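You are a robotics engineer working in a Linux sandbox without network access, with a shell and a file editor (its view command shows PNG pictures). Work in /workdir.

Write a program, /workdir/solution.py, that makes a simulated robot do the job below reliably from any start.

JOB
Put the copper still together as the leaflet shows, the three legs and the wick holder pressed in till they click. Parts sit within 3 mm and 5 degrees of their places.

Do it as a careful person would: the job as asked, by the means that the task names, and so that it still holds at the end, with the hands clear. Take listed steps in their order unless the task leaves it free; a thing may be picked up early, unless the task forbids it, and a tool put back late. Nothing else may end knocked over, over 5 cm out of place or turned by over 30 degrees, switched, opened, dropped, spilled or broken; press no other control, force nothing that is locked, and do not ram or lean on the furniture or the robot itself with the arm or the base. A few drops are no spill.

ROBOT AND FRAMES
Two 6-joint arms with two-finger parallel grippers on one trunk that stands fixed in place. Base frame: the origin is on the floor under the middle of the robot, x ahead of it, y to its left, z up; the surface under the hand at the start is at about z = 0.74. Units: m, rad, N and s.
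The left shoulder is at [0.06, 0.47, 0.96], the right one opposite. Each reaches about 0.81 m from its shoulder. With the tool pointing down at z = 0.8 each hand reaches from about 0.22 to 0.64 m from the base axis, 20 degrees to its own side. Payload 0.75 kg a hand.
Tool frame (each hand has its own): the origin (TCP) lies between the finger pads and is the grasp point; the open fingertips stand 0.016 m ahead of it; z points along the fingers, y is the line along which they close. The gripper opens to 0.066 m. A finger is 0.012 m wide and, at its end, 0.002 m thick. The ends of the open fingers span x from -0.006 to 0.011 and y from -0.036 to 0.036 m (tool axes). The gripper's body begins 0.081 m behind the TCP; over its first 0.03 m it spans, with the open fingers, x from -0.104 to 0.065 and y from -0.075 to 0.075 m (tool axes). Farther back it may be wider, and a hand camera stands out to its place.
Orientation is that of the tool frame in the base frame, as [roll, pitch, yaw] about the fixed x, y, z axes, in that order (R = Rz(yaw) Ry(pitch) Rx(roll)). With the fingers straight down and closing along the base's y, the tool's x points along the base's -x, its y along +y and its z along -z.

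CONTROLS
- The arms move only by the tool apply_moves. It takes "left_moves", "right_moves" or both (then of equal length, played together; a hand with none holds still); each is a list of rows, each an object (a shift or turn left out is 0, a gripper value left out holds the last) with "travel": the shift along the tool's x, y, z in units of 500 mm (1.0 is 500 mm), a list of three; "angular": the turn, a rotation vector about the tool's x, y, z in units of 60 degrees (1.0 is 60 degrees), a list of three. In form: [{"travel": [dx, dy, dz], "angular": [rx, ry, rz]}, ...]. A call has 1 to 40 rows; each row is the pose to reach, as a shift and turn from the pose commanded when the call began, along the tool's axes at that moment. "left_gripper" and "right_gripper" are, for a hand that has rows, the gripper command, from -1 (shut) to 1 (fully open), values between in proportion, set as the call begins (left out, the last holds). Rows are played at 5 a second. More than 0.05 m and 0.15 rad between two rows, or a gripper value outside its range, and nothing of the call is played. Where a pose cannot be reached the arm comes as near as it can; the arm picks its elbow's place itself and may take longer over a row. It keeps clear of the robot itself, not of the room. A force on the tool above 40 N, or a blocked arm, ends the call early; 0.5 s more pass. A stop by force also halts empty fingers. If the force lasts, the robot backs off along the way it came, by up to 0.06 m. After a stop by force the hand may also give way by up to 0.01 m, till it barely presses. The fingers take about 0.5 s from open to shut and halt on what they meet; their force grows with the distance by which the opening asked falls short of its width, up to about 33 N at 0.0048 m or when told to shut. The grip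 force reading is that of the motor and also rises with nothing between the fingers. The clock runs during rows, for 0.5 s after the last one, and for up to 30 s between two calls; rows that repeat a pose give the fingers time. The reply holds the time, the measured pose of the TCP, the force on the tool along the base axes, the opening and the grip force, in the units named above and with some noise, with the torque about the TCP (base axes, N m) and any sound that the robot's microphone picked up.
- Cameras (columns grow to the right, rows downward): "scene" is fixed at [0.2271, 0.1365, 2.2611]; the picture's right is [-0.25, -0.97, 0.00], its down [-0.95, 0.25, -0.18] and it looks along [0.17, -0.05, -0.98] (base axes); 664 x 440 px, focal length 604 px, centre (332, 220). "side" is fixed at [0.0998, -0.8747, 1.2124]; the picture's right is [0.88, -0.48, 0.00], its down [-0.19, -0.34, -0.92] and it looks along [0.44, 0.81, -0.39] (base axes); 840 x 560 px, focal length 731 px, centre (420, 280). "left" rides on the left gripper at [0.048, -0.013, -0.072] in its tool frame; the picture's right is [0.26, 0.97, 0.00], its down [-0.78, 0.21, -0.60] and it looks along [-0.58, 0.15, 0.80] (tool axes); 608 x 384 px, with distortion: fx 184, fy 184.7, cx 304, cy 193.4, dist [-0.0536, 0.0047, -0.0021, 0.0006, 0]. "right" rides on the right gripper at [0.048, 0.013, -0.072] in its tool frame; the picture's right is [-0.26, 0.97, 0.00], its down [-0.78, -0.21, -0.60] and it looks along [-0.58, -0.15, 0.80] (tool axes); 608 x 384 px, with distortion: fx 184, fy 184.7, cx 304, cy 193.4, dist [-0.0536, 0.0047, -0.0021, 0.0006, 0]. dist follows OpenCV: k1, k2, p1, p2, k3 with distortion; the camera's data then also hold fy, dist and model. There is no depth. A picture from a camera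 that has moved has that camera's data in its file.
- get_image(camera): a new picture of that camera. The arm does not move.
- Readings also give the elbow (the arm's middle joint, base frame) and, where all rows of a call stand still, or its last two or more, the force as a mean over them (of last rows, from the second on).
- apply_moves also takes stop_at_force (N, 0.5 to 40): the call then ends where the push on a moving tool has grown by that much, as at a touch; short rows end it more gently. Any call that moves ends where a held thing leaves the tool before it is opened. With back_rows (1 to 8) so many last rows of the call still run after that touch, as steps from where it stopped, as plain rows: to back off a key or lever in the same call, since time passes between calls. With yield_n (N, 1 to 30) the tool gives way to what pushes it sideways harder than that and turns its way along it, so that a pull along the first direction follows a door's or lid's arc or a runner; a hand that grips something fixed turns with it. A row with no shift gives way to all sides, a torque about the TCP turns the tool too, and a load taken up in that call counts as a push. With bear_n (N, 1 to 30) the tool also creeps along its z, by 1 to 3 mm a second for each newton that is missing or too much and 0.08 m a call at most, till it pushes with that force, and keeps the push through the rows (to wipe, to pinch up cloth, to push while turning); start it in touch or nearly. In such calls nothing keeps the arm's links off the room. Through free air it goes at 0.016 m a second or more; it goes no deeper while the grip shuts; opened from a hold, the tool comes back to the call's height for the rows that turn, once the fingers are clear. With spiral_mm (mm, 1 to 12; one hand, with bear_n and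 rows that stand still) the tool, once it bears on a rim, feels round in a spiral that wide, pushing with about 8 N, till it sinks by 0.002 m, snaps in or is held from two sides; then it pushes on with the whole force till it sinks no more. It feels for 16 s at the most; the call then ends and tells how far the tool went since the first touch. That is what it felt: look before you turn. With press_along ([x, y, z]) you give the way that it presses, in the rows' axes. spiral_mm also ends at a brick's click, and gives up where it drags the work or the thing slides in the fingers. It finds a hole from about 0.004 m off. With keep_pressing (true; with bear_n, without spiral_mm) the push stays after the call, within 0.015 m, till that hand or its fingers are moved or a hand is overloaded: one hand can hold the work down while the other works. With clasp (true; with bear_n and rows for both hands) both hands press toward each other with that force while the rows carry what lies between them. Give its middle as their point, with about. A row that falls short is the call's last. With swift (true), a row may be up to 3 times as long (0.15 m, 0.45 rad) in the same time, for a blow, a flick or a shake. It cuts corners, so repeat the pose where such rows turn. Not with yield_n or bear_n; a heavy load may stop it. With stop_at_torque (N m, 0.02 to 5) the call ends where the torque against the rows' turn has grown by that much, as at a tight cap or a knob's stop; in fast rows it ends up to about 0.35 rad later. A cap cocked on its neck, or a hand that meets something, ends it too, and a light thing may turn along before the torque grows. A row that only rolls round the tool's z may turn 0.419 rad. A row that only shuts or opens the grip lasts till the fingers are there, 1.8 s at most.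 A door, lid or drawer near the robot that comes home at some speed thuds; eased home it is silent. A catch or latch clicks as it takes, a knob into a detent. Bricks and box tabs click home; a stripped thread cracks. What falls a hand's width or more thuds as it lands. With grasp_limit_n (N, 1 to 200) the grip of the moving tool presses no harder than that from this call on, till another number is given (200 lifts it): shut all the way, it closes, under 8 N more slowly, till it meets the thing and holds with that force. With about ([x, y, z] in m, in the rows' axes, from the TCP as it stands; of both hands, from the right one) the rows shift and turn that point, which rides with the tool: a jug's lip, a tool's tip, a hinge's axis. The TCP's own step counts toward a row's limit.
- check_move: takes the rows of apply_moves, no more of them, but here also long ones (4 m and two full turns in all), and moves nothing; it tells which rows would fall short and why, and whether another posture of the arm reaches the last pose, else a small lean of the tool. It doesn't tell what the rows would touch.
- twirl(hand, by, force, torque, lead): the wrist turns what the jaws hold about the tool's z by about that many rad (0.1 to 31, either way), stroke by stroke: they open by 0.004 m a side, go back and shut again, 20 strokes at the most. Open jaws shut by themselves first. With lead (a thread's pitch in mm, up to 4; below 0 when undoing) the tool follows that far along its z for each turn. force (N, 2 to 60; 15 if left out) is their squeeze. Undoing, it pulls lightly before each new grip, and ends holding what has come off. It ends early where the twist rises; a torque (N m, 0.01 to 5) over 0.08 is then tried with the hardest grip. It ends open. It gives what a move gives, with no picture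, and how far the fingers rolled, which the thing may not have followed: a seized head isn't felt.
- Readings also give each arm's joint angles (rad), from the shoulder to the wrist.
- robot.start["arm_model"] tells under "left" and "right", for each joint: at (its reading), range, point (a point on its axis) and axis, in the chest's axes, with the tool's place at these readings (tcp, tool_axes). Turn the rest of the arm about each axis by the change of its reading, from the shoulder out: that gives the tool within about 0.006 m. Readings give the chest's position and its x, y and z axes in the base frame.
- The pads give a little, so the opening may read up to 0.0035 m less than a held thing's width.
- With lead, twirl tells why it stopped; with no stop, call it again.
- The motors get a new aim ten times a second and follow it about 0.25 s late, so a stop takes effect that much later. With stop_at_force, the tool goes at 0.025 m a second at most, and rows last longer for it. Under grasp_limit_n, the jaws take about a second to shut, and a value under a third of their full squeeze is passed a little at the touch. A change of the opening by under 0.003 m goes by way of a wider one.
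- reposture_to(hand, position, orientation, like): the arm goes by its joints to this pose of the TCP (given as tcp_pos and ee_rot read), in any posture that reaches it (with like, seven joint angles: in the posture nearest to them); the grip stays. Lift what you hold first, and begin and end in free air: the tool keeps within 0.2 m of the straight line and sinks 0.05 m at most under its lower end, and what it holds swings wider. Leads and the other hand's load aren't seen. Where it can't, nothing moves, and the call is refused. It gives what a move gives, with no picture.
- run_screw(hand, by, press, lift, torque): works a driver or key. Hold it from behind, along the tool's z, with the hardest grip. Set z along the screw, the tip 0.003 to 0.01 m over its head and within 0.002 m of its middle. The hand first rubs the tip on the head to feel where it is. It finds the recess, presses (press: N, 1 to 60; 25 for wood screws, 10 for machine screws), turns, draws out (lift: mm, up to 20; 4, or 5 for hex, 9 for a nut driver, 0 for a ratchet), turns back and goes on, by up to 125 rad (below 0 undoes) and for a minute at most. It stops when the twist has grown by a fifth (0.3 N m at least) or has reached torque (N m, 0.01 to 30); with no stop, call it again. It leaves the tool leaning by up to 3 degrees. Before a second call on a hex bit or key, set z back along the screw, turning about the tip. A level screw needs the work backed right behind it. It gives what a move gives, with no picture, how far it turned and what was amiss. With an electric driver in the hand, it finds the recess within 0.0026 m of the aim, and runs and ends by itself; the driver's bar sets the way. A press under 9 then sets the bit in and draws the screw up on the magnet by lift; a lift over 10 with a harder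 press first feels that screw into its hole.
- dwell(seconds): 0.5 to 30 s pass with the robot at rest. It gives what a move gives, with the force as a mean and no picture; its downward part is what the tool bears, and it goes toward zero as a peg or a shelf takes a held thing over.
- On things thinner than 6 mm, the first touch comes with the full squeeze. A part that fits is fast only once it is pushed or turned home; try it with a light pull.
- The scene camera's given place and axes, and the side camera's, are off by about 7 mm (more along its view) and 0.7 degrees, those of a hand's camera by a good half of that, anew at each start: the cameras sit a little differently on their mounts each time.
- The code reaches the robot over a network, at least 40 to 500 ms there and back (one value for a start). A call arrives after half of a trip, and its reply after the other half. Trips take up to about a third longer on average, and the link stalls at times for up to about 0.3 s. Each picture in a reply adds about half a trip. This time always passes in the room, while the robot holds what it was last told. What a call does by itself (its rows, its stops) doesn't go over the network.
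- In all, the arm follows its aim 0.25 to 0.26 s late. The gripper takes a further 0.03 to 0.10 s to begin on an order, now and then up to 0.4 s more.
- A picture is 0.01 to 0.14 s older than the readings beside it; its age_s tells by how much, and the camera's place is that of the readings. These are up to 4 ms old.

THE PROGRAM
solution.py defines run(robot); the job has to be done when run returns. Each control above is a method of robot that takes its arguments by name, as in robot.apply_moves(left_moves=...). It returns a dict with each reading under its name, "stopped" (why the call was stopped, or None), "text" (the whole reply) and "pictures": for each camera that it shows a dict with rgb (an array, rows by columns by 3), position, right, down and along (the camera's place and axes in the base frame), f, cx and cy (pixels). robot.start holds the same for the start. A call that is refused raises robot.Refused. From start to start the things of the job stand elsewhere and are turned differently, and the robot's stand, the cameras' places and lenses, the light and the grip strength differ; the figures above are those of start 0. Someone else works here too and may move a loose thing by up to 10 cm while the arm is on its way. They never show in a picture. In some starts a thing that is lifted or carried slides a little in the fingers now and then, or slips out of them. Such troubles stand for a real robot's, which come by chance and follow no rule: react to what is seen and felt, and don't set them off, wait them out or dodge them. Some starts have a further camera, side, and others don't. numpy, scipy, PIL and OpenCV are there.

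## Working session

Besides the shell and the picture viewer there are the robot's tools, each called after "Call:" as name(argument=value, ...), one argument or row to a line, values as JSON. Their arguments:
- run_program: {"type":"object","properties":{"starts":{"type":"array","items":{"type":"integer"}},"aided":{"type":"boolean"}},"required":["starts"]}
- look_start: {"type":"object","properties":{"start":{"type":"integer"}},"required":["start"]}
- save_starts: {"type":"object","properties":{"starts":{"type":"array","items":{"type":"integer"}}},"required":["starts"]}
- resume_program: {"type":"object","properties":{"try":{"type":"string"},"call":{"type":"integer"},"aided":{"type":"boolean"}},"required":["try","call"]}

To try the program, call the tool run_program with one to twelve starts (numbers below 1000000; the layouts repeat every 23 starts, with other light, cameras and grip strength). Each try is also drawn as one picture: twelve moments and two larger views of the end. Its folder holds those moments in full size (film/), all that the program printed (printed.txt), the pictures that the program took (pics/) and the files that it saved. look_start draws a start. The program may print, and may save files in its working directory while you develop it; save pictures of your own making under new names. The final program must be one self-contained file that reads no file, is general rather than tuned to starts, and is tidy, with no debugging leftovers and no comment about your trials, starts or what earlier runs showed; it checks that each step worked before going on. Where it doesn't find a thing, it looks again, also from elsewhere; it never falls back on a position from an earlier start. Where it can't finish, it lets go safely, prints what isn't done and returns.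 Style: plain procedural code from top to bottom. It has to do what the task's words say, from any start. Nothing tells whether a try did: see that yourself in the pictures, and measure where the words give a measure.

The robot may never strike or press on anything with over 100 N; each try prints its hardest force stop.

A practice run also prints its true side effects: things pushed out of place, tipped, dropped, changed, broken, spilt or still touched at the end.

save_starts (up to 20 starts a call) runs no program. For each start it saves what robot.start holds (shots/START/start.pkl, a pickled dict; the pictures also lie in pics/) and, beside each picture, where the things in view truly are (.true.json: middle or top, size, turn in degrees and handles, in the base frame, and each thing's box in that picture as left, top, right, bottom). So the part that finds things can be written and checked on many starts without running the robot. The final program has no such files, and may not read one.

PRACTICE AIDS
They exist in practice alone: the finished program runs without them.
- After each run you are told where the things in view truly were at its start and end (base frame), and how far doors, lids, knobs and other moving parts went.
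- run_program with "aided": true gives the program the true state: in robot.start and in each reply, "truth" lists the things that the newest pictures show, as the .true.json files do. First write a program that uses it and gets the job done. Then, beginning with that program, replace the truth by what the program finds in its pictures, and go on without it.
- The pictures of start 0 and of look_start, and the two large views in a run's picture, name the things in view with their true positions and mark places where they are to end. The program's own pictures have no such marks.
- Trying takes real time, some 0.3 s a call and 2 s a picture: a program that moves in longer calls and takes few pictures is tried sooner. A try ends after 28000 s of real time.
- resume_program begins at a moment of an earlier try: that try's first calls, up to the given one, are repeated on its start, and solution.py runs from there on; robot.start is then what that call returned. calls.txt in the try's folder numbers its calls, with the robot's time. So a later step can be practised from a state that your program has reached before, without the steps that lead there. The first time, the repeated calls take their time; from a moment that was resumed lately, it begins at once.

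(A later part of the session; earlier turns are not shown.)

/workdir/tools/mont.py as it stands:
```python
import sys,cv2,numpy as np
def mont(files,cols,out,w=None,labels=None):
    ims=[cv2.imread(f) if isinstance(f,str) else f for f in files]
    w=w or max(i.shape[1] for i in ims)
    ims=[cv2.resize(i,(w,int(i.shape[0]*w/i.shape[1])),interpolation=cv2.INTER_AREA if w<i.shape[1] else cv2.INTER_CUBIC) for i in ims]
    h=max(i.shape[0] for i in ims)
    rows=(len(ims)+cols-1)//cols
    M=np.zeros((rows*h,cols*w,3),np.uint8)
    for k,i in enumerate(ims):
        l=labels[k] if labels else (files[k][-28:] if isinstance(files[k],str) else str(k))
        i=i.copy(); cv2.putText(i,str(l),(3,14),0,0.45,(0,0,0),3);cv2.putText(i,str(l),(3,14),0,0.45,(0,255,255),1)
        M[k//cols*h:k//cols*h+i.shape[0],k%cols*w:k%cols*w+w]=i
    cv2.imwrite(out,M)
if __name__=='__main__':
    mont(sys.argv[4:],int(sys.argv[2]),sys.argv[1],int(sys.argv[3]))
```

```bash
cd /workdir; cat src/f_plan.py
```

```text
# ---------------------------------------------------------------- room to move

CELL, CORNER, MARGINS = 0.002, np.array([-0.14, -0.9]), np.float32([2, 6, 10, 18, 34]) * np.float32(MM)
FINGER_SKIN = np.vstack([skin(FINGERS[1][:1], 0.006), skin(FINGERS[1][1:2], 0.012)])
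GRIPPER_SKIN, LIMB_SKIN, TRUNK_SKIN = skin(GRIPPER + HOUSING, 0.016), skin(LIMB, 0.03), skin(TRUNK, 0.004)
HOME = {'left': np.array([-0.5, -0.6, 2.05, 0, 1.4, 0]), 'right': np.array([0.5, -0.6, 2.05, 0, 1.4, 0])}


def hand_skin(opening, load=None):
    """Points on the gripper, and on what it holds, in the tool's frame."""
    finger = FINGER_SKIN + Y * opening / 2
    carried = [apply(POSE[load], skin(SOLIDS[load], 0.008))] if load else []
    return np.vstack([finger, finger * [1, -1, 1], GRIPPER_SKIN, *carried])


def arm_skin(hand, q, points):
    fore = POSE[hand + ' root'] @ links(q)[1]
    return np.concatenate([apply(tool_at(hand, q), points), apply(fore, LIMB_SKIN)], -2)


def cells(P):
    i, j = np.moveaxis(((P[..., :2] - CORNER) / CELL).astype(int), -1, 0)
    return np.clip(i, 0, 599), np.clip(j, 0, 899)


def heights(without=(), arm=None, postures=()):
    """Maps of how high everything stands, each widened by one of the margins. An arm may count too, in some postures."""
    top, disc = np.full((600, 900), TABLE, np.float32), cv2.getStructuringElement(cv2.MORPH_ELLIPSE, (5, 5))
    for q in postures:
        upper = POSE[arm + ' root'] @ links(q)[0] @ frame(R=swing(Z, unit(UPPER_ARM)))
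        P = np.vstack([arm_skin(arm, q, hand_skin(0.066, held(arm))), apply(upper, LIMB_SKIN)])
        np.maximum.at(top, cells(P), np.float32(P[:, 2] + 0.01))
    top = cv2.dilate(top, np.ones((15, 15)))
    standing = [name for name in things() if name not in without and PARENT[name] not in HANDS]
    P = np.vstack([TRUNK_SKIN] + [apply(world(name), SKIN[name]) for name in standing])
    np.maximum.at(top, cells(P), np.float32(P[:, 2]))
    maps = [cv2.dilate(top, np.ones((3, 3)))]
    for growth in np.diff(MARGINS):
        maps.append(cv2.dilate(maps[-1], disc, iterations=round(growth / 2 / CELL)))
    return cv2.merge(maps)


def clearance(maps, hand, q, points):
    """For each posture, how far the arm stays above or beside all that is in the maps."""
    gaps = [np.zeros(0)]
    for k in range(0, len(q), 50):
        P = arm_skin(hand, q[k:k + 50], points)
        room = np.minimum(np.float32(P[..., 2:]) - maps[cells(P)], MARGINS)
        gaps.append(np.maximum.reduce(list(np.moveaxis(room, -1, 0))).min(1))
    return np.concatenate(gaps)


def strain(q):
    """How awkward postures are: twisted, stretched or near a limit."""
    tight = np.maximum(0, 1 - np.minimum(q - LOWEST, HIGHEST - q) / [0.3, 0.1, 0.4, 0.5, 0.3, 0.4])
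    return np.where(allowed(q), (q[..., 3] / 1.6) ** 2 + (q[..., 5] / 2.2) ** 2 + 2 * np.sum(tight ** 2, -1), np.inf)


def stride(hand, q):
    """The length of each step between postures, with turns counted at 0.3 m."""
    T = tool_at(hand, q)
    turn = np.arccos(np.clip((np.sum(T[1:, :3, :3] * T[:-1, :3, :3], (1, 2)) - 1) / 2, -1, 1))
    return np.maximum(np.linalg.norm(np.diff(T[:, :3, 3], axis=0), axis=1), 0.3 * turn)


def raised(hand, q, rise):
    """A posture that much higher up, drawn in where the arm doesn't reach straight above."""
    T = frame(Z * rise) @ tool_at(hand, q)
    up = reach(hand, T)
    if allowed(up):
        return up
    return np.clip(q - np.eye(6)[1] * rise / np.linalg.norm((T - SHOULDER[hand])[:2, 3]), LOWEST, HIGHEST)


def find_way(hand, goal):
    """Postures along a free way to a goal, spaced by the room there is; None if there is no such way."""
    maps = heights((), other(hand), [JOINTS[other(hand)]])
    start, points = JOINTS[hand], hand_skin(OPENING[hand], held(hand))
    if not np.isfinite(goal).all():
        return None
    ends = np.maximum(clearance(maps, hand, np.array([start, goal]), points), [-1, 0.002])
    ways = []
    for first in (0, 0.04, 0.09, 0.16, 0.25):
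        for last in (0, 0.04, 0.09, 0.16, 0.25):
            a, b = raised(hand, start, first), raised(hand, goal, last)
            drawn_in = np.r_[(a + b)[:1] / 2, HOME[hand][1:3], (a + b)[3:] / 2]
            for via in ([], [raised(hand, (a + b) / 2, 0.08)], [drawn_in], [np.r_[a[:1], drawn_in[1:]], np.r_[b[:1], drawn_in[1:]]]):
                corners = np.array([start, a, *via, b, goal])
                ways.append((np.abs(np.diff(corners, axis=0)) @ [0.5, 0.5, 0.4, 0.15, 0.2, 0.1], corners))
    best = 0.45, None
    for lengths, corners in sorted(ways, key=lambda way: way[0].sum()):
        leg, u = spread(np.ceil(lengths / 0.02 + 1e-6).astype(int))
        q = np.vstack([start, corners[leg] + u[:, None] * np.diff(corners, axis=0)[leg], goal])
        T, gap = tool_at(hand, q)[:, :3, 3], clearance(maps, hand, q, points)
        need = np.min([end + 0.25 * np.linalg.norm(T - T[k], axis=1) for end, k in zip(ends, (0, -1))], 0)
        room = np.min((gap + 0.006) / np.clip(need + 0.006, 0.006, 0.04) + (gap >= need - 0.001))
        if room > best[0]:
            best = room, (q, gap)
        if room > 0.99:
            break
    if best[1] is None:
        return None
    q, gap = best[1]
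    rows = np.r_[0, np.cumsum(stride(hand, q) / np.clip(np.minimum(gap[1:], gap[:-1]) + 0.004, 0.012, 0.036) + 1e-6)]
    at_rows = rows[-1] * (1 - (1 - np.linspace(0, 1, int(rows[-1] * 1.15) + 3)[1:]) ** 1.15)
    return np.stack([np.interp(at_rows, rows, column) for column in q.T], 1)


# ---------------------------------------------------------------- where to look from

def lookouts(hand, point, fars, downs, maps):
    """Postures that show a point clear of the fingers: joints, camera places, how good each is."""
    far, down, bearing, roll = (a.ravel() for a in np.meshgrid(fars, np.radians(downs), np.arange(24) * 15 * DEG, [-0.7, 0, 0.7]))
    T = frame(point) @ about(2, bearing) @ about(1, np.pi - down) @ about(2, roll)
    T[:, :3, 3] -= far[:, None] * T[:, :3, 2]
    q = reach(hand, T @ inv(frame(POSE[hand + ' eye'][:3, 3], rot(-16 * DEG * Y))))
    q, eyes = q[allowed(q)], T[allowed(q), :3, 3]
    gap = clearance(maps, hand, q, hand_skin(0.066, held(hand)))
    merit = 60 * gap - strain(q) - 0.3 * np.abs(q - JOINTS[hand]).max(1)
    return q[gap > 0.017], eyes[gap > 0.017], merit[gap > 0.017]


def visible(bodies, points, eyes):
    """The share of some points that each eye sees."""
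    return np.mean([cast(bodies, p, unit(eyes - p))[0] > np.linalg.norm(eyes - p, axis=1) for p in points], 0)


# ---------------------------------------------------------------- how to hold a part

PINCH = np.array([3.0, 0, 9]) * MM
LEANS = np.radians([0, 10, -10, 20, -20, 30, -30, 40, -40, 47, -47, 55, -55, 65, -65, 78, -78, 90, -90])


def grips_at(site, width, turns=(0,), leans=LEANS, cost=0.0):
    """Tool poses that pinch a part across the z axis of a site, each with the part's width there and a cost."""
    return [(site @ about(2, turn * DEG) @ about(1, np.pi - lean) @ frame(-PINCH), width * MM,
             cost + 2 * (site[2, :3] @ rot(Z * turn * DEG) @ [np.sin(lean), 0, -np.cos(lean)] + 1))
            for turn in turns for lean in leans]


def clear_of(name, grip):
    """Whether the fingers, opened a little, and the gripper's body stay off the part they are to hold."""
    P = apply(grip[0], hand_skin(min(0.066, grip[1] + 0.005)))
    return all(distance(solid, apply(inv(solid['place']), P)).min() > 0.0005 for solid in SOLIDS[name] if solid['hides'])


TUBE = frame(np.array([-8, 0, 47.6]) * MM, rot(Y * 99.6 * DEG))
GRIPS = {'burner': grips_at(at(z=19), 48), 'wick holder': grips_at(at(z=14.5), 23.6),
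         **{leg: grips_at(at(z=66), 16) for leg in LEGS},
         'ring': sum((grips_at(at(yaw=a) @ at(43.5, 0, 4), 21, (90, -90), LEANS[:11]) for a in (0, 30, 60)), []),
         'pot': grips_at(at(z=63), 56.8), 'grid': grips_at(at(z=23), 14), 'column': grips_at(at(z=33), 56.8),
         'onion head': grips_at(at(z=50), 19), 'bottle': grips_at(at(z=29), 36) + grips_at(at(z=57), 17.6, cost=0.3),
         'funnel': grips_at(at(z=34), 38),
         'bracket': grips_at(at(0, 52, 21), 21.8, (0, 180)) + grips_at(at(0, 52, 21), 21.8, (90, -90), cost=0.3),
         'cooling pot': grips_at(at(z=65), 57.4), 'coil': grips_at(at(z=82), 19),
         'pipe': grips_at(TUBE, 11.4, range(0, 360, 15), np.radians([90, 70, 110, 50, 130, -90, -70, -110, -50, -130])),
         'thermometer': grips_at(at(z=21), 30)}
GRIPS = {name: [np.array(column) for column in zip(*[grip for grip in grips if clear_of(name, grip)])] for name, grips in GRIPS.items()}


def likenesses(name):
    """The turns about its own z that leave a part as it is."""
    count = 36 if name in ROUND else 3 if name == 'ring' else 1
    return about(2, np.arange(count) * 2 * np.pi / count)


def way_out(T):
    """The way up from a grip that keeps a part between the fingers."""
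    return unit(Z - T[..., 2:3, 1] * T[..., :3, 1])


def grip_merits(hand, T, opening, maps, rise=0.05):
    """How good tool poses are for coming down to from that high; minus infinity where they won't do."""
    merit, above = np.full(len(T), -np.inf), T.copy()
    above[:, :3, 3] += rise * way_out(T)
    q, over = reach(hand, T), reach(hand, above)
    cost = np.maximum(strain(q), strain(over)) + 10 * (np.abs(q - over).max(1) > 0.8)
    k = np.flatnonzero(cost < 6)
    k = k[np.argsort(cost[k])][:150]
    gap = np.minimum(*(clearance(maps, hand, p[k], hand_skin(opening)) for p in (q, (q + over) / 2)))
    merit[k] = np.where(gap > 0.0019, -cost[k] - 0.01 / np.maximum(gap, 0.002), -np.inf)
    return merit


def opening_for(width):
    return min(0.066, width + 0.016)


def grip_table(hand, name, pose, maps, rise=0.05, wanted=True):
    """For each grip of a part at a pose: how good it is at best, and the tool's pose in the part's frame for that."""
    poses, widths, _ = GRIPS[name]
    G = likenesses(name) @ poses[:, None]
    T = pose @ G
    merit = np.full(G.shape[:2], -np.inf)
    for rows in np.array_split(np.arange(len(G)), len(G) if name in ROUND else len(G) // 40 + 1):
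        k = (T[rows, :, 2, 2] < 0.1) & (np.ones(len(G), bool) & wanted)[rows, None]
        if k.any():
            part = np.full(k.shape, -np.inf)
            part[k] = grip_merits(hand, T[rows][k], opening_for(widths[rows[0]]), maps, rise)
            merit[rows] = part
    return merit.max(1), G[np.arange(len(G)), merit.argmax(1)]


def resting_poses(name, maps):
    """Poses in which a part could be put by for a moment, on flat spots with room round them."""
    spots = BENCH[(np.abs(BENCH[:, 0] - 0.46) < 0.19 - SIZE[name]) & (np.abs(BENCH[:, 1]) < 0.42)]
    room = np.zeros(len(spots))
    for floor in (TABLE, TABLE + 0.008):
        flat = np.abs(maps[..., 0] - floor) < 0.003
        room = np.maximum(room, cv2.distanceTransform(flat.astype(np.uint8), cv2.DIST_L2, 5)[cells(spots)] * CELL)
    merit = np.minimum(room - SIZE[name], 0.03) - 0.05 * np.linalg.norm(spots - [0.36, 0], axis=1)
    merit[room < 0.7 * SIZE[name]] = -np.inf
    for _ in range(7):
        spot = spots[merit.argmax()]
        if merit.max() == -np.inf:
            return
        merit[np.linalg.norm(spots - spot, axis=1) < 0.07] = -np.inf
        for tilt in [0] + other_rests(name):
            for yaw in np.arange(1 if name in ROUND and tilt == 0 else 12) * 30 * DEG:
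                if abs(tilt) < 1.75 and (name != 'pipe' or tilt):
                    yield frame([*spot, ground(spot) + rest_height(name, tilt)]) @ about(2, yaw) @ about(0, tilt) @ frame(-MIDDLE[name])


def plan_carry(name):
    """The hand, its pose in the part's frame and the width there, to take a part to its seat; failing that, also a
    pose to put it by, from which a new grip does better. None if neither can be done."""
    maps, (_, widths, costs) = heights([name]), GRIPS[name]
    start = squared(world(name))
    first = {hand: grip_table(hand, name, start, maps) for hand in HANDS}
    last = {hand: grip_table(hand, name, seat(name), maps, STEPS[name][2] * MM + 0.02)[0] - costs for hand in HANDS}

    def best_with(merits, pose):
        totals = [(first[hand][0] + merits[hand], hand) for hand in HANDS]
        total, hand = max(totals, key=lambda pair: pair[0].max())
        return total.max(), (hand, first[hand][1][total.argmax()], widths[total.argmax()], pose)

    best = best_with(last, None)
    for pose in resting_poses(name, maps) if best[0] < -9 else ():
        here = {hand: grip_table(hand, name, pose, maps, wanted=np.isfinite(np.maximum(first[hand][0], last[hand])))[0] for hand in HANDS}
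        merit, plan = best_with({hand: here[hand] - costs for hand in HANDS}, pose)
        onward = max((here[hand] + last[hand]).max() for hand in HANDS)
        merit += max(onward, -30 - 10 * angle(pose[:3, 2], Z)) - 3 - 3 * (name in TOTTERING and pose[2, 2] > 0.99)
        best = max(best, (merit, plan), key=lambda choice: choice[0])
        if best[0] > -8:
            break
    trace('plan', name, best[1][0], best[0], best[1][3] is not None)
    return best[1] if np.isfinite(best[0]) else None


# ---------------------------------------------------------------- the leaflet's steps: what each part sits on, where, how deep

STEPS = {'burner': ('base', at(*POT_AXIS, 18), 4.2), 'wick holder': ('burner', at(z=29.8), 8.2),
         **{leg: ('base', at(*POT_AXIS + hole, 10), 12.2) for leg, hole in zip(LEGS, LEG_HOLES)},
         'ring': ('base', at(*POT_AXIS, 88), 9), 'pot': ('ring', at(z=-1), 6), 'grid': ('pot', at(z=55), 15),
         'column': ('pot', at(z=60.5), 9.5), 'onion head': ('column', at(z=35.6), 10.4),
         'bottle': ('base', at(*COOLER_AXIS, 18), 4.2), 'funnel': ('bottle', at(z=46), 14),
         'bracket': ('base', at(*COOLER_AXIS, 141.3), 32.7), 'cooling pot': ('bracket', at(z=-36.7), 44.3),
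         'coil': ('cooling pot', at(z=11.8), 66), 'pipe': ('coil', at(-72.5, 0, 78.3), 9.7),
         'thermometer': ('pipe', at(-72.5, 0, 55.9), 13.9)}
CLICKING, TOTTERING = ('wick holder', *LEGS), ('wick holder', 'funnel', 'cooling pot', 'thermometer', *LEGS)
FEET = {name: np.zeros((1, 3)) for name in PARTS}
FEET.update(ring=np.c_[LEG_HOLES, np.zeros(3)] * MM, bracket=np.array([[0, 52, 0], [0, 26, 0]]) * MM,
            pipe=np.array([[-72.5, 0, 26], [72.5, 0, 0]]) * MM)


def squared(T):
    """A pose set upright if it is nearly so."""
    return T if angle(T[:3, 2], Z) > 4 * DEG else frame(T[:3, 3], swing(T[:3, 2], Z) @ T[:3, :3])


def seat(name):
    """Where a part belongs, on its support as that stands now. The pipe spans from the onion head to the coil."""
    support, place, _ = STEPS[name]
    if name == 'pipe':
        head, coil = apply(world('onion head'), Z * 0.053), apply(world('coil'), Z * 0.088)
        return frame([*(head + coil)[:2] / 2, apply(world('coil'), place[2, 3] * Z)[2]]) @ about(2, heading(coil - head))
    return squared(world(support) @ place)
```

```bash
cd /workdir; cat src/g_move.py src/h_job.py
```

```text
# ---------------------------------------------------------------- moving the arms
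# Friction leaves each joint behind its AIM by up to a BAND, on the side it came from, so the aims lead by as much.

BAND, EASE = np.array([2.2, 19, 5.5, 2.5, 4, 3.5]) * 1e-3, np.array([1, 0.7, 2.5, 2, 3, 3]) * 1e-3
SAG = np.array([0, 10, 2, 0, 4, 0]) * 1e-3
MOUNT = {'left': frame((0.0483, -0.0128, -0.0727), rot((-0.5437, -0.4187, 1.2642))),
         'right': frame((0.0482, 0.0129, -0.0724), rot((-0.4481, -0.5824, 1.7593)))}
AIM, BIAS, READ = {}, {}, {}


def note(reply):
    """Takes in the readings of a reply."""
    for hand in HANDS:
        roll, pitch, yaw = reply[hand + '_ee_rot']
        READ[hand] = frame(reply[hand + '_tcp_pos']) @ about(2, yaw) @ about(1, pitch) @ about(0, roll)
        q = joints_for(inv(SHOULDER[hand]) @ READ[hand] @ screw(BIAS[hand]))
        if np.isnan(q).any():
            q = np.delete(reply[hand + '_joint angles'], 2) * ([-1, 1, 1, -1, 1, -1] if hand == 'left' else 1)
        if np.abs(q - JOINTS.get(hand, q)).max() > 0.005:
            loosen(hand, np.abs(q - JOINTS[hand]).max())
        JOINTS[hand], OPENING[hand] = q, reply[hand + '_opening']
        if held(hand) and OPENING[hand] < GRIPS[held(hand)][1].min() - 0.007:
            forget(held(hand))
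    return reply


def send(robot, hand, aims, **options):
    """Plays rows through some joint aims."""
    for k in range(0, len(aims), 40):
        rows = [dict(travel=(D[:3, 3] / 0.5).tolist(), angular=(rotvec(D[:3, :3]) / (60 * DEG)).tolist())
                for D in inv(links(AIM[hand] - SAG)[2]) @ links(np.array(aims[k:k + 40]) - SAG)[2]]
        reply = note(robot.apply_moves(**{hand + '_moves': rows}, **options))
        AIM[hand] = aims[k + len(rows) - 1]
        if reply['stopped'] or 'bear_n' in options:
            AIM[hand] = JOINTS[hand] + np.clip(AIM[hand] - JOINTS[hand], -BAND, BAND)
            break
    return reply


def follow(robot, hand, postures, touching=False, **options):
    """Takes an arm through some postures, first taking up the slack of the joints that turn back."""
    postures = np.vstack([JOINTS[hand], postures])
    if not np.isfinite(postures).all():
        return dict(stopped='out of reach', text='')
    k = np.arange(len(postures))
    lead = BAND * np.tanh((postures[np.minimum(k + 2, k[-1])] - postures[np.maximum(k - 4, 0)]) / EASE)
    aims = postures + lead
    aims = np.vstack([AIM[hand], aims[int(np.abs(aims[0] - AIM[hand]).max() < 0.009):]])
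    while stride(hand, aims).max() > 0.042:
        step, u = spread(np.ceil(stride(hand, aims) / 0.04 + 1e-6).astype(int))
        aims = np.vstack([aims[0], aims[step] + (u + 0.5 / np.bincount(step)[step])[:, None] * np.diff(aims, axis=0)[step]])
    reply = send(robot, hand, [*aims[1:], aims[-1]], **options)
    if not touching:
        # Part of any miss is chance and passes, so after a short move only part of it is laid to the aim.
        AIM[hand] = AIM[hand] + min(1, 0.4 + 3 * np.ptp(postures, axis=0).max()) * (JOINTS[hand] + lead[-1] - AIM[hand])
    return reply


def glide(robot, hand, T, step=0.008, **options):
    """Takes the tool along a straight line."""
    start = world(hand)
    count = int(max(np.linalg.norm((T - start)[:3, 3]), 0.15 * np.linalg.norm(rotvec(inv(start)[:3, :3] @ T[:3, :3]))) / step) + 1
    return follow(robot, hand, reach(hand, np.array([blend(start, T, (k + 1) / count) for k in range(count)])), **options)


def go(robot, hand, goal):
    """Takes an arm to a posture round whatever is in the way."""
    if np.abs(goal - JOINTS[hand]).max() < 0.02:
        return True
    way = find_way(hand, goal)
    return way is not None and not follow(robot, hand, way)['stopped']


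def travel(robot, hand, goal, *then):
    """Like go, but the other arm is sent home if it bars the way or the postures that are to follow."""
    postures, points = np.array([goal, *then]), hand_skin(0.066, held(hand))
    if not np.isfinite(postures).all():
        return False
    maps = heights(things(), other(hand), [JOINTS[other(hand)]])
    alone = clearance(heights(things()), hand, postures, points)
    if np.any(clearance(maps, hand, postures, points) < np.minimum(alone, 0.017) - 0.001) or find_way(hand, goal) is None:
        go(robot, other(hand), HOME[other(hand)])
    return go(robot, hand, goal)


def grip(robot, hand, opening, **options):
    """Sets the fingers while the arm holds still."""
    return send(robot, hand, [AIM[hand]] * 2, **{hand + '_gripper': float(np.clip(opening / 0.033 - 1, -1, 1))}, **options)


def withdraw(robot, hand, rise=0.05):
    """Lifts a hand clear of what is between its fingers, as far as the arm reaches."""
    for share in (1, 0.7, 0.4):
        T = frame(share * rise * way_out(world(hand))) @ world(hand)
        if allowed(reach(hand, T)):
            return glide(robot, hand, T)
    return follow(robot, hand, [raised(hand, JOINTS[hand], rise)])


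# ---------------------------------------------------------------- looking

ASIDE = {hand: HOME[hand] * [-1.2, 1, 1, 1, 1, 1] for hand in HANDS}
TOUR = ((0.45, 0.2), (0.6, 0.16), (0.68, 0.38), (0.52, 0.42), (0.34, 0.42), (0.34, 0.14), (0.46, 0.02))
MISSES = {}


def snap(robot, camera):
    """A new view. A hand's picture also gives that hand's pose more finely than the readings do."""
    picture = robot.get_image(camera=camera)['pictures'][camera]
    if camera in HANDS:
        T = camera_pose(picture) @ inv(MOUNT[camera])
        BIAS[camera] = 0.5 * (BIAS[camera] + twist_of(inv(READ[camera]) @ T))
        q = joints_for(inv(SHOULDER[camera]) @ T)
        JOINTS[camera] = q if np.isfinite(q).all() else JOINTS[camera]
    elif camera + ' eye' not in POSE:
        enter(camera + ' eye', camera_pose(picture), (5, 5, 8), 0.6)
    return make_view(camera, picture)


def look(robot, cameras, keen=(), tries=1):
    """Takes pictures and brings the model into line with them. The things in keen get a wider search if they don't fit.
    Gives the share of each thing's edges that was found."""
    views, names = [snap(robot, camera) for camera in cameras], [name for name in things() if name != 'leaflet']
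    result = best_fit(views, names, tries, (6, 3) if tries == 1 else (9, 5, 3))
    for name in keen:
        if result['match'].get(name, 1) < 0.42 and result['count'][name] > 25:
            kept = COV.copy()
            doubt(name, *((4, 8) if name in PARTS else ((6, 6, 0), (0, 0, 3))))
            x = best_fit(views, [part for part in names if rides_with(part, name)], 10, (18, 10, 5, 3))['x']
            x[:SLOT[name].start], x[SLOT[name].stop:] = np.split(result['x'], [SLOT[name].start, SLOT[name].stop])[::2]
            wider = fit(views, names, (4, 3), x)
            trace('wider', name, result['match'][name], wider['match'].get(name), wider['score'] - result['score'])
            if wider['match'].get(name, 0) > max(0.33, result['match'][name] + 0.05) and wider['score'] > result['score']:
                result = wider
            else:
                COV[:] = kept
    for name, match in accept(result)['match'].items():
        if result['count'][name] > 50 and not 0.24 < match < 0.36:
            MISSES[name] = MISSES.get(name, 0) + 1 if match < 0.3 else 0
    return result['match']


def look_at(robot, hand, point, fars=(0.15, 0.2, 0.27), downs=(20, 35, 50), unlike=()):
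    """Brings a hand's camera where it sees a point well, from another side than some given eyes."""
    q, eyes, merit = lookouts(hand, point, fars, downs, heights())
    if len(q):
        near = [name for name in things() if name in PARTS and np.linalg.norm(centre(name) - point) < 0.02]
        bodies = [(SOLIDS[name], world(name)) for name in things() if name not in near and PARENT[name] != hand]
        merit += 4 * visible(bodies, point + 0.012 * np.array([Z, X, -X, Y, -Y]), eyes) - 6 * np.linalg.norm(eyes - point, axis=1)
        for eye in unlike:
            merit += 2.5 * np.minimum(angle(eyes - point, eye - point), 0.7)
    return any(travel(robot, hand, q[k]) for k in np.argsort(-merit)[:3])


def nearer(point):
    return HANDS[int(point[1] < 0)]


def views_of(robot, hand, points, fars, downs):
    """A hand's view of each of some points, each from another side than the one before."""
    eyes = []
    for point in points:
        if look_at(robot, hand, point, fars, downs, eyes):
            view = snap(robot, hand)
            accept(best_fit([view], things(), 3, (10, 6, 3)))
            eyes = [world(hand + ' eye')[:3, 3]]
            yield view


def tour(hand):
    return [np.array([x, y if hand == 'left' else -y, TABLE + 0.03]) for x, y in TOUR]


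def find(robot, name):
    """Looks for a thing anew: from above, then from near where that suggests, then all over the bench."""
    riders = {part: POSE[part] for part in things() if PARENT[part] == name}
    for lost in (*riders, name):
        forget(lost)
    MISSES[name] = 0
    for hand in HANDS:
        travel(robot, hand, ASIDE[hand])
    views = [snap(robot, 'scene')]
    sheets = [unroll(views[0], ('leaflet',) * (name != 'leaflet'))]
    for hand in (None, *HANDS):
        if hand:
            more = list(views_of(robot, hand, tour(hand), (0.26, 0.32), (5, 18, 32)))
            views, sheets = views + more, sheets + [unroll(view, ('leaflet',)) for view in more]
            travel(robot, hand, ASIDE[hand])
        if name not in PARTS:
            recognise(name, views, sheets, BENCH, enough=30)
        elif (T := search(name, views, sheets, BENCH, True)[2]) is not None:
            point = apply(T, MIDDLE[name])
            near = list(views_of(robot, nearer(point), [point] * 3, (0.2, 0.24), (15, 30, 42)))
            spots = BENCH[np.linalg.norm(BENCH - point[:2], axis=1) < 0.09]
            recognise(name, near, [unroll(view, ('leaflet',)) for view in near], spots, enough=12)
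        if name in POSE:
            for part, T in riders.items():
                enter(part, T, 1, 1, name)
            return True
    return False


def review(robot):
    """Takes a closer look at the things whose edges were missed, and looks for those that are gone."""
    for name in [name for name in things() if MISSES.get(name, 0) > (name in PARTS)]:
        trace('review', name, MISSES[name])
        point = centre(name)
        if look_at(robot, nearer(point), point, *([] if name in PARTS else [(0.26, 0.32), (5, 18, 32)])):
            MISSES[name] = 0
            if look(robot, [nearer(point)], [name]).get(name, 1) < 0.33:
                find(robot, name)


def begin(robot):
    """Sets up the model with what is known of any such robot, and swings the arms out of the view from above."""
    for hand in HANDS:
        enter(hand + ' root', SHOULDER[hand], (5, 2, 1.5), (0.3, 0.6, 0.1))
        enter(hand + ' joints', np.zeros(6), (12, 8, 8), (1.8, 1.5, 2.2), hand + ' root')
        enter(hand + ' flange', EYE, 1, 0.4, hand + ' joints')
        enter(hand, EYE, 0.4, 0.09, hand + ' flange')
        enter(hand + ' eye', MOUNT[hand], (3, 3, 4.5), 0.3, hand)
        BIAS[hand] = np.zeros(6)
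    note(robot.start)
    for hand in HANDS:
        AIM[hand] = JOINTS[hand]
        follow(robot, hand, [raised(hand, JOINTS[hand], 0.05), np.r_[JOINTS[hand][:1], HOME[hand][1:]], ASIDE[hand]], **{hand + '_gripper': 1})


def survey(robot):
    """Finds the large things from above, then looks over the bench with each hand, gauging its camera, and finds the parts."""
    views = [snap(robot, 'scene')]
    sheet = unroll(views[0], ())
    for name in ('base', *FURNITURE):
        enter(name, search(name, views, [sheet], BENCH)[2], (4, 4, 0.2), (0.05, 0.05, 1.5))
    accept(fit(views, things(), (5, 3)))
    for hand in HANDS:
        eyes = []
        for point in tour(hand):
            if look_at(robot, hand, point, (0.3, 0.34), (5, 18, 32), eyes[-1:]):
                view = snap(robot, hand)
                if len(eyes) < 2:
                    accept(best_fit([view], [hand + ' finger', hand + ' thumb'], 8, (14, 8, 5, 3)))
                result = best_fit([view], things(), *((14, (24, 14, 8, 5, 3)) if len(eyes) < 2 else (3, (10, 6, 3))))
                trace('tour', hand, {k: round(v, 2) for k, v in result['match'].items()})
                if result['match'].get('base', 1) < 0.3 and result['count']['base'] > 90:
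                    find(robot, 'base')
                    result = best_fit([view], things(), 14, (24, 14, 8, 5, 3))
                accept(result)
                views.append(view)
                eyes.append(world(hand + ' eye', view['joints'])[:3, 3])
        travel(robot, hand, ASIDE[hand])
    views[0] = snap(robot, 'scene')
    sheets = [unroll(view, ('leaflet',)) for view in views]
    for name in sorted(PARTS, key=lambda part: (part not in HOLDERS, -SIZE[part])):
        recognise(name, views, sheets, BENCH, [world(tray) @ T for tray, T in HOLDERS.get(name, ())])


# ---------------------------------------------------------------- taking a part

def pick(robot, hand, name, G, width):
    """Takes a part with the tool at G in the part's frame, and lifts it."""
    def above(rise):
        T = squared(world(name)) @ G
        T[:3, 3] = apply(world(name), apply(G, PINCH)) - T[:3, :3] @ PINCH + rise * way_out(T)
        return T

    def miss():
        return twist_of(frame(-PINCH) @ inv(world(hand)) @ above(0) @ frame(PINCH))

    if OPENING[hand] < 0.06:
        grip(robot, hand, 0.066)
    if not travel(robot, hand, reach(hand, above(0.05)), reach(hand, above(0))):
        return False
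    if PARENT[name]:
        hand_over(name, None)
    doubt(name, 1, 1.5)
    match = look(robot, [hand], [name], 3).get(name, 0)
    trace('pick', name, match, miss() * 1000)
    if match < 0.3:
        MISSES[name] = 2
        return False
    glide(robot, hand, above(0.024), **{hand + '_gripper': opening_for(width) / 0.033 - 1})
    for attempt in range(4):
        match = look(robot, [hand], [name]).get(name, 0)
        trace('pick', name, match, miss() * 1000)
        if attempt == 3 or np.all(np.abs(miss()[:3]) < [1.3 * MM, 1.3 * MM, 1.6 * MM]):
            break
        glide(robot, hand, above(0))
    in_hand = frame(PINCH) @ screw(miss() * [1, 0, 1, 0, 1, 0]) @ frame(-PINCH) @ inv(G)
    reply = grip(robot, hand, 0)
    trace('shut', OPENING[hand] * 1000, reply[hand + '_grip_force'])
    if abs(OPENING[hand] - width) > 0.005:
        grip(robot, hand, opening_for(width))
        withdraw(robot, hand)
        doubt(name, 2, 4)
        return False
    enter(name, in_hand, 1, 2, hand)
    withdraw(robot, hand)
    if held(hand):
        match = look(robot, [hand], [name], 3).get(name, 0)
        trace('lifted', OPENING[hand] * 1000, match, twist_of(frame(-PINCH) @ POSE[name] @ inv(in_hand) @ frame(PINCH)) * 1000)
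    return held(hand) == name


# ---------------------------------------------------------------- putting it down

def watch(robot, name, point, postures):
    """Brings the free hand where it sees a point from the side while the other works there in some postures."""
    hand = PARENT[name]
    free = other(hand)
    q, eyes, merit = lookouts(free, point, (0.13, 0.16, 0.2, 0.25, 0.32), (45, 58, 70), heights((), hand, [JOINTS[hand], *postures]))
    if len(q):
        bodies = [(SOLIDS[thing], world(thing)) for thing in things() if thing not in (name, STEPS[name][0])]
        bodies += arm_bodies(hand, {hand: postures[0]}, OPENING[hand]).values()
        own = world(hand + ' eye', {hand: postures[0]})[:3, 3]
        merit += 5 * visible(bodies, point + 0.012 * np.array([Z, 2 * Z, X + Z, Z - X, Y + Z, Z - Y]), eyes)
        merit += 2 * np.sin(angle(eyes - point, own - point)) - 14 * np.linalg.norm(eyes - point, axis=1)
    return any(go(robot, free, q[k]) for k in np.argsort(-merit)[:3])


def offset(name, goal):
    """How far a part's feet are beside and above their places at a goal, and how far it leans."""
    gap = apply(world(name), FEET[name]) - apply(goal, FEET[name])
    return np.linalg.norm(gap[:, :2], axis=1).max(), gap[:, 2].max(), angle(world(name)[:3, 2], goal[:3, 2])


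def nearest_turn(name, goal):
    """The goal, turned about its axis as the part is, as far as that makes no difference."""
    if name in ROUND:
        return frame(goal[:3, 3], swing(world(name)[:3, 2], goal[:3, 2]) @ world(name)[:3, :3])
    return max(goal @ likenesses(name), key=lambda T: T[:3, 0] @ world(name)[:3, 0])


def bring(robot, hand, name, goal, height, aside=0.0, **options):
    """Takes the held part to that height above a goal."""
    if not held(hand):
        return dict(stopped='nothing held', text='')
    return glide(robot, hand, frame(aside + Z * height) @ nearest_turn(name, goal) @ inv(POSE[name]), **options)


def lower(robot, hand, name, goal, bottom):
    """Lowers the held part in steps until something stops it or it is at that height."""
    while held(hand) and (height := offset(name, nearest_turn(name, goal))[1]) > bottom:
        step = np.clip(height - bottom + 0.003, 0.005, 0.009 if height < 0.02 else 0.012)
        reply = bring(robot, hand, name, goal, height - step, step=0.004, touching=True)
        if held(hand):
            trace('down', twist_of(inv(nearest_turn(name, goal)) @ world(name)) * 1000, (AIM[hand] - JOINTS[hand]) * 1000, reply.get(hand + '_wrist_force'))
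        if not held(hand) or height - offset(name, nearest_turn(name, goal))[1] < step - 0.0028:
            break


def carry(robot, hand, name, goal, depth):
    """Takes the held part to hover over a goal, with the free hand watching if it is to go in somewhere.
    Gives the cameras to look with, or nothing if it failed."""
    turns = likenesses(name)
    if name in ROUND and goal[2, 2] < 0.99:
        turns = about(2, np.arange(72) * 5 * DEG)
    T = goal @ turns @ inv(POSE[name])
    merit = grip_merits(hand, T, opening_for(OPENING[hand]), heights(), depth + 0.02)
    if not np.isfinite(merit.max()):
        trace('no room to place')
        return []
    postures = reach(hand, np.array([frame(Z * rise) @ T[merit.argmax()] for rise in (depth + 0.004, depth + 0.02, 0)]))
    cameras = [hand] + [other(hand)] * (depth > 0 and watch(robot, name, apply(goal, FEET[name].mean(0)) + Z * depth, postures))
    return cameras if held(hand) and travel(robot, hand, *postures[[1, 0, 2]]) and held(hand) else []


def let_go(robot, hand, name, parent):
    """Eases off, opens the fingers and draws back."""
    follow(robot, hand, [JOINTS[hand]], touching=True)
    if held(hand):
        hand_over(name, parent)
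        doubt(name, 1, 2)
    grip(robot, hand, opening_for(OPENING[hand]))
    withdraw(robot, hand, 0.045)


def put_by(robot, hand, name, pose):
    """Sets the held part down on a free spot."""
    if carry(robot, hand, name, pose, 0):
        doubt(name, 1, 3)
        look(robot, [hand], [name], 3)
        lower(robot, hand, name, pose, -0.003)
        let_go(robot, hand, name, None)
        if name in POSE and look(robot, [hand], [name], 4).get(name, 0) < 0.36:
            MISSES[name] = 2


def press(robot, hand, name):
    """Presses the held part down, harder each time, until it clicks."""
    for force in (8, 14, 22, 30):
        reply = send(robot, hand, [AIM[hand]] * 10, bear_n=force, press_along=(-world(hand)[2, :3]).tolist())
        if held(hand):
            trace('press', force, twist_of(inv(nearest_turn(name, seat(name))) @ world(name)) * 1000, reply[hand + '_wrist_force'])
        if 'click' in reply['text'] or not held(hand):
            return 'click' in reply['text']
    return False


def fit_in(robot, hand, name):
    """Puts the held part on its seat. Gives whether it then sits there."""
    depth, support = STEPS[name][2] * MM, STEPS[name][0]
    cameras = carry(robot, hand, name, seat(name), depth)
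    if not cameras:
        return False

    def check(tries=1):
        match = look(robot, cameras, dict.fromkeys(['base', support, name]), tries)
        trace('check', *[round(match.get(n, -1), 2) for n in (name, support, 'base')], twist_of(inv(nearest_turn(name, seat(name))) @ world(name)) * 1000)
        return offset(name, nearest_turn(name, seat(name)))

    doubt(name, 1, 3)
    check(4)
    if MISSES.get('base') or MISSES.get(support):
        return False
    bring(robot, hand, name, seat(name), depth + 0.01)
    for attempt in range(7):
        for _ in range(4):
            if not held(hand):
                return False
            beside, height, _ = check()
            if beside < 1.1 * MM and height < depth + 0.007:
                break
            bring(robot, hand, name, seat(name), depth + 0.004)
        lower(robot, hand, name, frame(level(attempt * 2.4) * MM * (attempt > 1)) @ seat(name), -0.008)
        if not held(hand):
            return False
        doubt(name, 0.5, 1.5)
        doubt('base', (0.4, 0.4, 0), (0, 0, 0.15))
        if support != 'base':
            doubt(support, 0.4, 0.5)
        if check()[1] < depth - 0.0022:
            break
        bring(robot, hand, name, seat(name), depth + 0.004)
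    if name in CLICKING and held(hand):
        press(robot, hand, name)
        doubt('base', (1, 1, 0), (0, 0, 0.4))
    let_go(robot, hand, name, 'base')
    if name not in POSE:
        return False
    beside, height, lean = check(4)
    trace('PLACED', name, beside * 1000, height * 1000, lean / DEG, 'on base', twist_of(inv(world('base')) @ world(name))[:3] * 1000, 'on support', twist_of(inv(world(support)) @ world(name))[:3] * 1000)
    return not MISSES.get(name) and beside < 0.004 and height < 0.003 and lean < 5 * DEG


# ---------------------------------------------------------------- the job

def advance(robot, name):
    """One attempt at a part: finding it, taking it and either seating it or putting it by for a better grip."""
    review(robot)
    if name not in POSE and not find(robot, name):
        return False
    plan = plan_carry(name)
    if plan is None:
        return False
    hand, G, width, halfway = plan
    if not pick(robot, hand, name, G, width):
        return False
    seated = halfway is None and fit_in(robot, hand, name)
    for pose in [halfway] * (halfway is not None) + list(resting_poses(name, heights())) if held(hand) else ():
        if held(hand):
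            put_by(robot, hand, name, pose)
    return seated


def run(robot):
    begin(robot)
    survey(robot)
    for name in STEPS:
        if not any(advance(robot, name) for _ in range(3)):
            print('Not done: the', name, 'and the parts after it.')
            break
    for hand in HANDS:
        travel(robot, hand, HOME[hand])
```

```bash
cd /workdir; cat tools/devtail.py tools/core.py tools/build.sh tools/v.py
```

```text
# ---- DEV
import ctypes, pickle, time, os, sys, traceback
_c = ctypes.CDLL(None); _c.mallopt(-3, 1 << 25); _c.mallopt(-1, 1 << 26)
cv2.setNumThreads(1)
np.set_printoptions(precision=1, suppress=True, linewidth=200)
DEV = dict(n=0, pic=0, t0=time.time(), clock=0, truth=None)
def trace(*a):
    with open('trace.txt', 'a') as f: print(f"[{DEV['n']} p{DEV['pic']} {DEV['clock']:.0f}s]", *[round(x, 2) if isinstance(x, float) else x for x in a], file=f)
def dump(*item):
    with open('log.pkl', 'ab') as f: pickle.dump(item, f)
def state():
    return dict(POSE=dict(POSE), PARENT=dict(PARENT), SLOT=dict(SLOT), COV=COV[:6 * len(SLOT), :6 * len(SLOT)].copy(), JOINTS=dict(JOINTS), OPENING=dict(OPENING), AIM=dict(AIM), MISSES=dict(MISSES), BIAS=dict(BIAS))
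class Spy:
    def __init__(s, r): s.r = r; s.start = r.start; s.Refused = r.Refused
    def __getattr__(s, k):
        def f(**a):
            g = getattr(s.r, k)(**a); DEV['n'] += 1; DEV['clock'] = g.get('clock', DEV['clock']); DEV['truth'] = g.get('truth') or DEV['truth']
            if k != 'get_image':
                dump('call', DEV['n'], k, a, {x: y for x, y in g.items() if x != 'pictures'})
                extra = [l for l in g['text'].split('\n') if not l.startswith(('left_', 'right_', 'clock', 'chest', 'left joints', 'right joints'))]
                if extra or g['stopped']: trace('REPLY', g['stopped'], extra)
            return g
        return f
_snap, _accept, _follow, _run = snap, accept, follow, run
def snap(robot, camera):
    v = _snap(robot, camera); DEV['pic'] += 1; v['id'] = DEV['pic']
    cv2.imwrite(f"v{v['id']:03d}.png", v['rgb'][..., ::-1], [cv2.IMWRITE_PNG_COMPRESSION, 1])
    dump('view', DEV['n'], {k: x for k, x in v.items() if k != 'rgb'}, state(), DEV['truth']); return v
def accept(result, *a, **k):
    r = _accept(result, *a, **k); dump('fit', DEV['n'], DEV['pic'], dict(POSE), dict(PARENT), r['match'], r['count']); return r
def follow(robot, hand, postures, *a, **k):
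    q0, a0 = JOINTS[hand], AIM[hand] - JOINTS[hand]; r = _follow(robot, hand, postures, *a, **k)
    dump('follow', DEV['n'], hand, q0, a0, np.array(postures), JOINTS[hand], a, k); return r
def run(robot):
    try: _run(Spy(robot))
    except BaseException: print(traceback.format_exc()[-900:])
    dump('end', DEV['n'], state())
    import resource; print(f"calls {DEV['n']} pics {DEV['pic']} cpu {time.process_time():.0f} wall {time.time() - DEV['t0']:.0f} mem {resource.getrusage(0).ru_maxrss >> 10}")
import sys,pickle,json,glob,time,os
sys.path[:0]=['/workdir/tools']
import ctypes;_c=ctypes.CDLL(None);_c.mallopt(-3,1<<25);_c.mallopt(-1,1<<28)
from geo import pics,load
from mont import mont
for f in sorted(glob.glob('/workdir/src/[a-h]_*.py')): exec(compile(open(f).read(),f,'exec'))
np.set_printoptions(precision=2,suppress=True,linewidth=170)
from scipy.spatial.transform import Rotation
FULL={'still base':'base','spirit burner':'burner','pot ring':'ring','copper pot':'pot','herb grid':'grid','herb column':'column','onion head':'onion head','catch bottle':'bottle','porcelain funnel':'funnel','cooler bracket':'bracket','cooling pot':'cooling pot','cooling coil':'coil','swan neck pipe':'pipe','thermometer':'thermometer','wick holder':'wick holder','stand leg':'first leg'}
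def true_pose(t):
    n=FULL[t['name']];T=frame(t['centre'],rot(Z*np.radians(t['yaw'])))
    return T@frame([0,-0.0135 if n=='bracket' else 0,-t['size'][2]/2])
def drawn(view,names=None,scale=1,gamma=0.8,bodies=None,box=None):
    v=posed(view);B=bodies or scenery(v);names=[n for n in (names or things()) if n in B and (n not in SOLIDS or in_sight(v,B,n))]
    im=(255*(v['rgb'][...,::-1]/255)**gamma).astype(np.uint8);o=np.zeros(2)
    if box is not None:
        c,size=box;u=project(v,c);r=max(12,size/2/np.linalg.norm(c-v['T'][:3,3])*v['f'][0]/max(0.5,unit(c-v['T'][:3,3])@v['T'][:3,2]));n=scale;s=n/(2*r);f=-1 if v['T'][2,1]>0 else 1
        M=np.array([[s*f,0,n/2-s*f*u[0]],[0,s*f,n/2-s*f*u[1]]]);sz=(n,n)
    else: M=np.array([[scale,0,(scale-1)/2],[0,scale,(scale-1)/2]],float);sz=tuple((v['size']*scale).astype(int))
    im=cv2.warpAffine(im,M,sz,flags=cv2.INTER_CUBIC)
    if names:
        for u in edges_in(v,B,names,3)[1]@M[:,:2].T+M[:,2]: cv2.circle(im,(int(u[0]*16),int(u[1]*16)),14,(255,60,0),-1,cv2.LINE_AA,4)
    return im
MOUNT={'left':frame([.0483,-.0128,-.0727],rot([-.5437,-.4187,1.2642])),'right':frame([.0482,.0129,-.0724],rot([-.4481,-.5824,1.7593]))}
def boot(r):
    POSE.clear();PARENT.clear();SLOT.clear();COV[:]=0
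    for h in HANDS:
        enter(h+' root',SHOULDER[h],(5,2,1.5),(0.3,0.6,0.1));enter(h+' joints',np.zeros(6),(12,8,8),(1.8,1.5,2.2),h+' root')
        enter(h+' flange',EYE,1,0.4,h+' joints');enter(h,EYE,0.35,0.08,h+' flange');enter(h+' eye',MOUNT[h],(3,3,4.5),0.3,h)
    setr(r)
def setr(r):
    for h in HANDS:
        JOINTS[h]=joints_for(inv(SHOULDER[h])@frame(r[h+'_tcp_pos'],Rotation.from_euler('xyz',r[h+'_ee_rot']).as_matrix()));OPENING[h]=r[h+'_opening']
def logview(p):
    setr(p['r'])
    if p['cam'] in HANDS: JOINTS[p['cam']]=joints_for(inv(SHOULDER[p['cam']])@camera_pose(p)@inv(MOUNT[p['cam']]))
    return make_view(p['cam'],p)
def sd(name,rel=None,point=None):
    B=basis(name)-basis(rel);c=centre(name) if point is None and name in SOLIDS else (world(name)[:3,3] if point is None else point)
    B=adjoint(frame(-c))@B;return np.sqrt(np.diag(B@COV@B.T))*([1000]*3+[57.3]*3)
def short(d): return ' '.join(f"{k[:7]}:{v:.2f}" for k,v in d.items())
def trace(*a): print(*a)
def rundir(r): return sorted(glob.glob(f'/workdir/runs/{r}*' if '_' in r else f'/workdir/runs/*_start{r}'))[-1]
def readlog(r):
    d=rundir(r);L=[]
    with open(d+'/log.pkl','rb') as f:
        while 1:
            try: L.append(pickle.load(f))
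            except Exception: break
    V={l[2]['id']:l for l in L if l[0]=='view'};F={l[2]:l for l in L if l[0]=='fit'}
    return dict(dir=d,L=L,V=V,F=F)
def restore(st):
    for k in ('POSE','PARENT','SLOT','JOINTS','OPENING','AIM','BIAS','MISSES'): globals()[k].clear();globals()[k].update(st.get(k,{}))
    n=len(st['COV']);COV[:]=0;COV[:n,:n]=st['COV']
def getview(R,i): return dict(R['V'][i][2],rgb=np.ascontiguousarray(cv2.imread(f"{R['dir']}/v{i:03d}.png")[...,::-1]))
def atpic(R,i,after=True):
    restore(R['V'][i][3]);k=[j for j in R['F'] if i<=j<=i+1]
    if after and k: POSE.clear();POSE.update(R['F'][min(k)][3]);PARENT.update(R['F'][min(k)][4])
    return getview(R,i)
#!/bin/bash
# build.sh [final] : concatenates src/[a-h]_*.py into solution.py (dev build adds tools/devtail.py and an optional extra file)
cd /workdir
if [ "$1" = final ]; then cat src/[a-h]_*.py | grep -v '^ *trace(' > solution.py
else (echo "import os; os.environ['OPENBLAS_NUM_THREADS']='1'"; cat src/[a-h]_*.py $1 tools/devtail.py) > solution.py; fi
python3 -m py_compile solution.py && wc -l solution.py
# v.py RUN[:name[:size_mm]] pics...  (a-b ranges; negative = before fit)
from core import *
a=sys.argv[1].split(':');R=readlog(a[0]);ims=[];lab=[]
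ids=[j for x in sys.argv[2:] for j in (range(int(x.split('-')[0]),int(x.split('-')[1])+1) if '-' in x[1:] else [int(x)])]
for i in ids:
    v=atpic(R,abs(i),i>0);lab.append(f"{i} {v['eye'][0]}")
    ims.append(drawn(v) if len(a)<2 else drawn(v,scale=400,box=(centre(a[1]),float(a[2] if len(a)>2 else 130)*MM)))
mont(ims,(3 if len(ims)>4 else 2) if len(a)<2 else 4,'v/a.png',608 if len(a)<2 else 400,lab)
```

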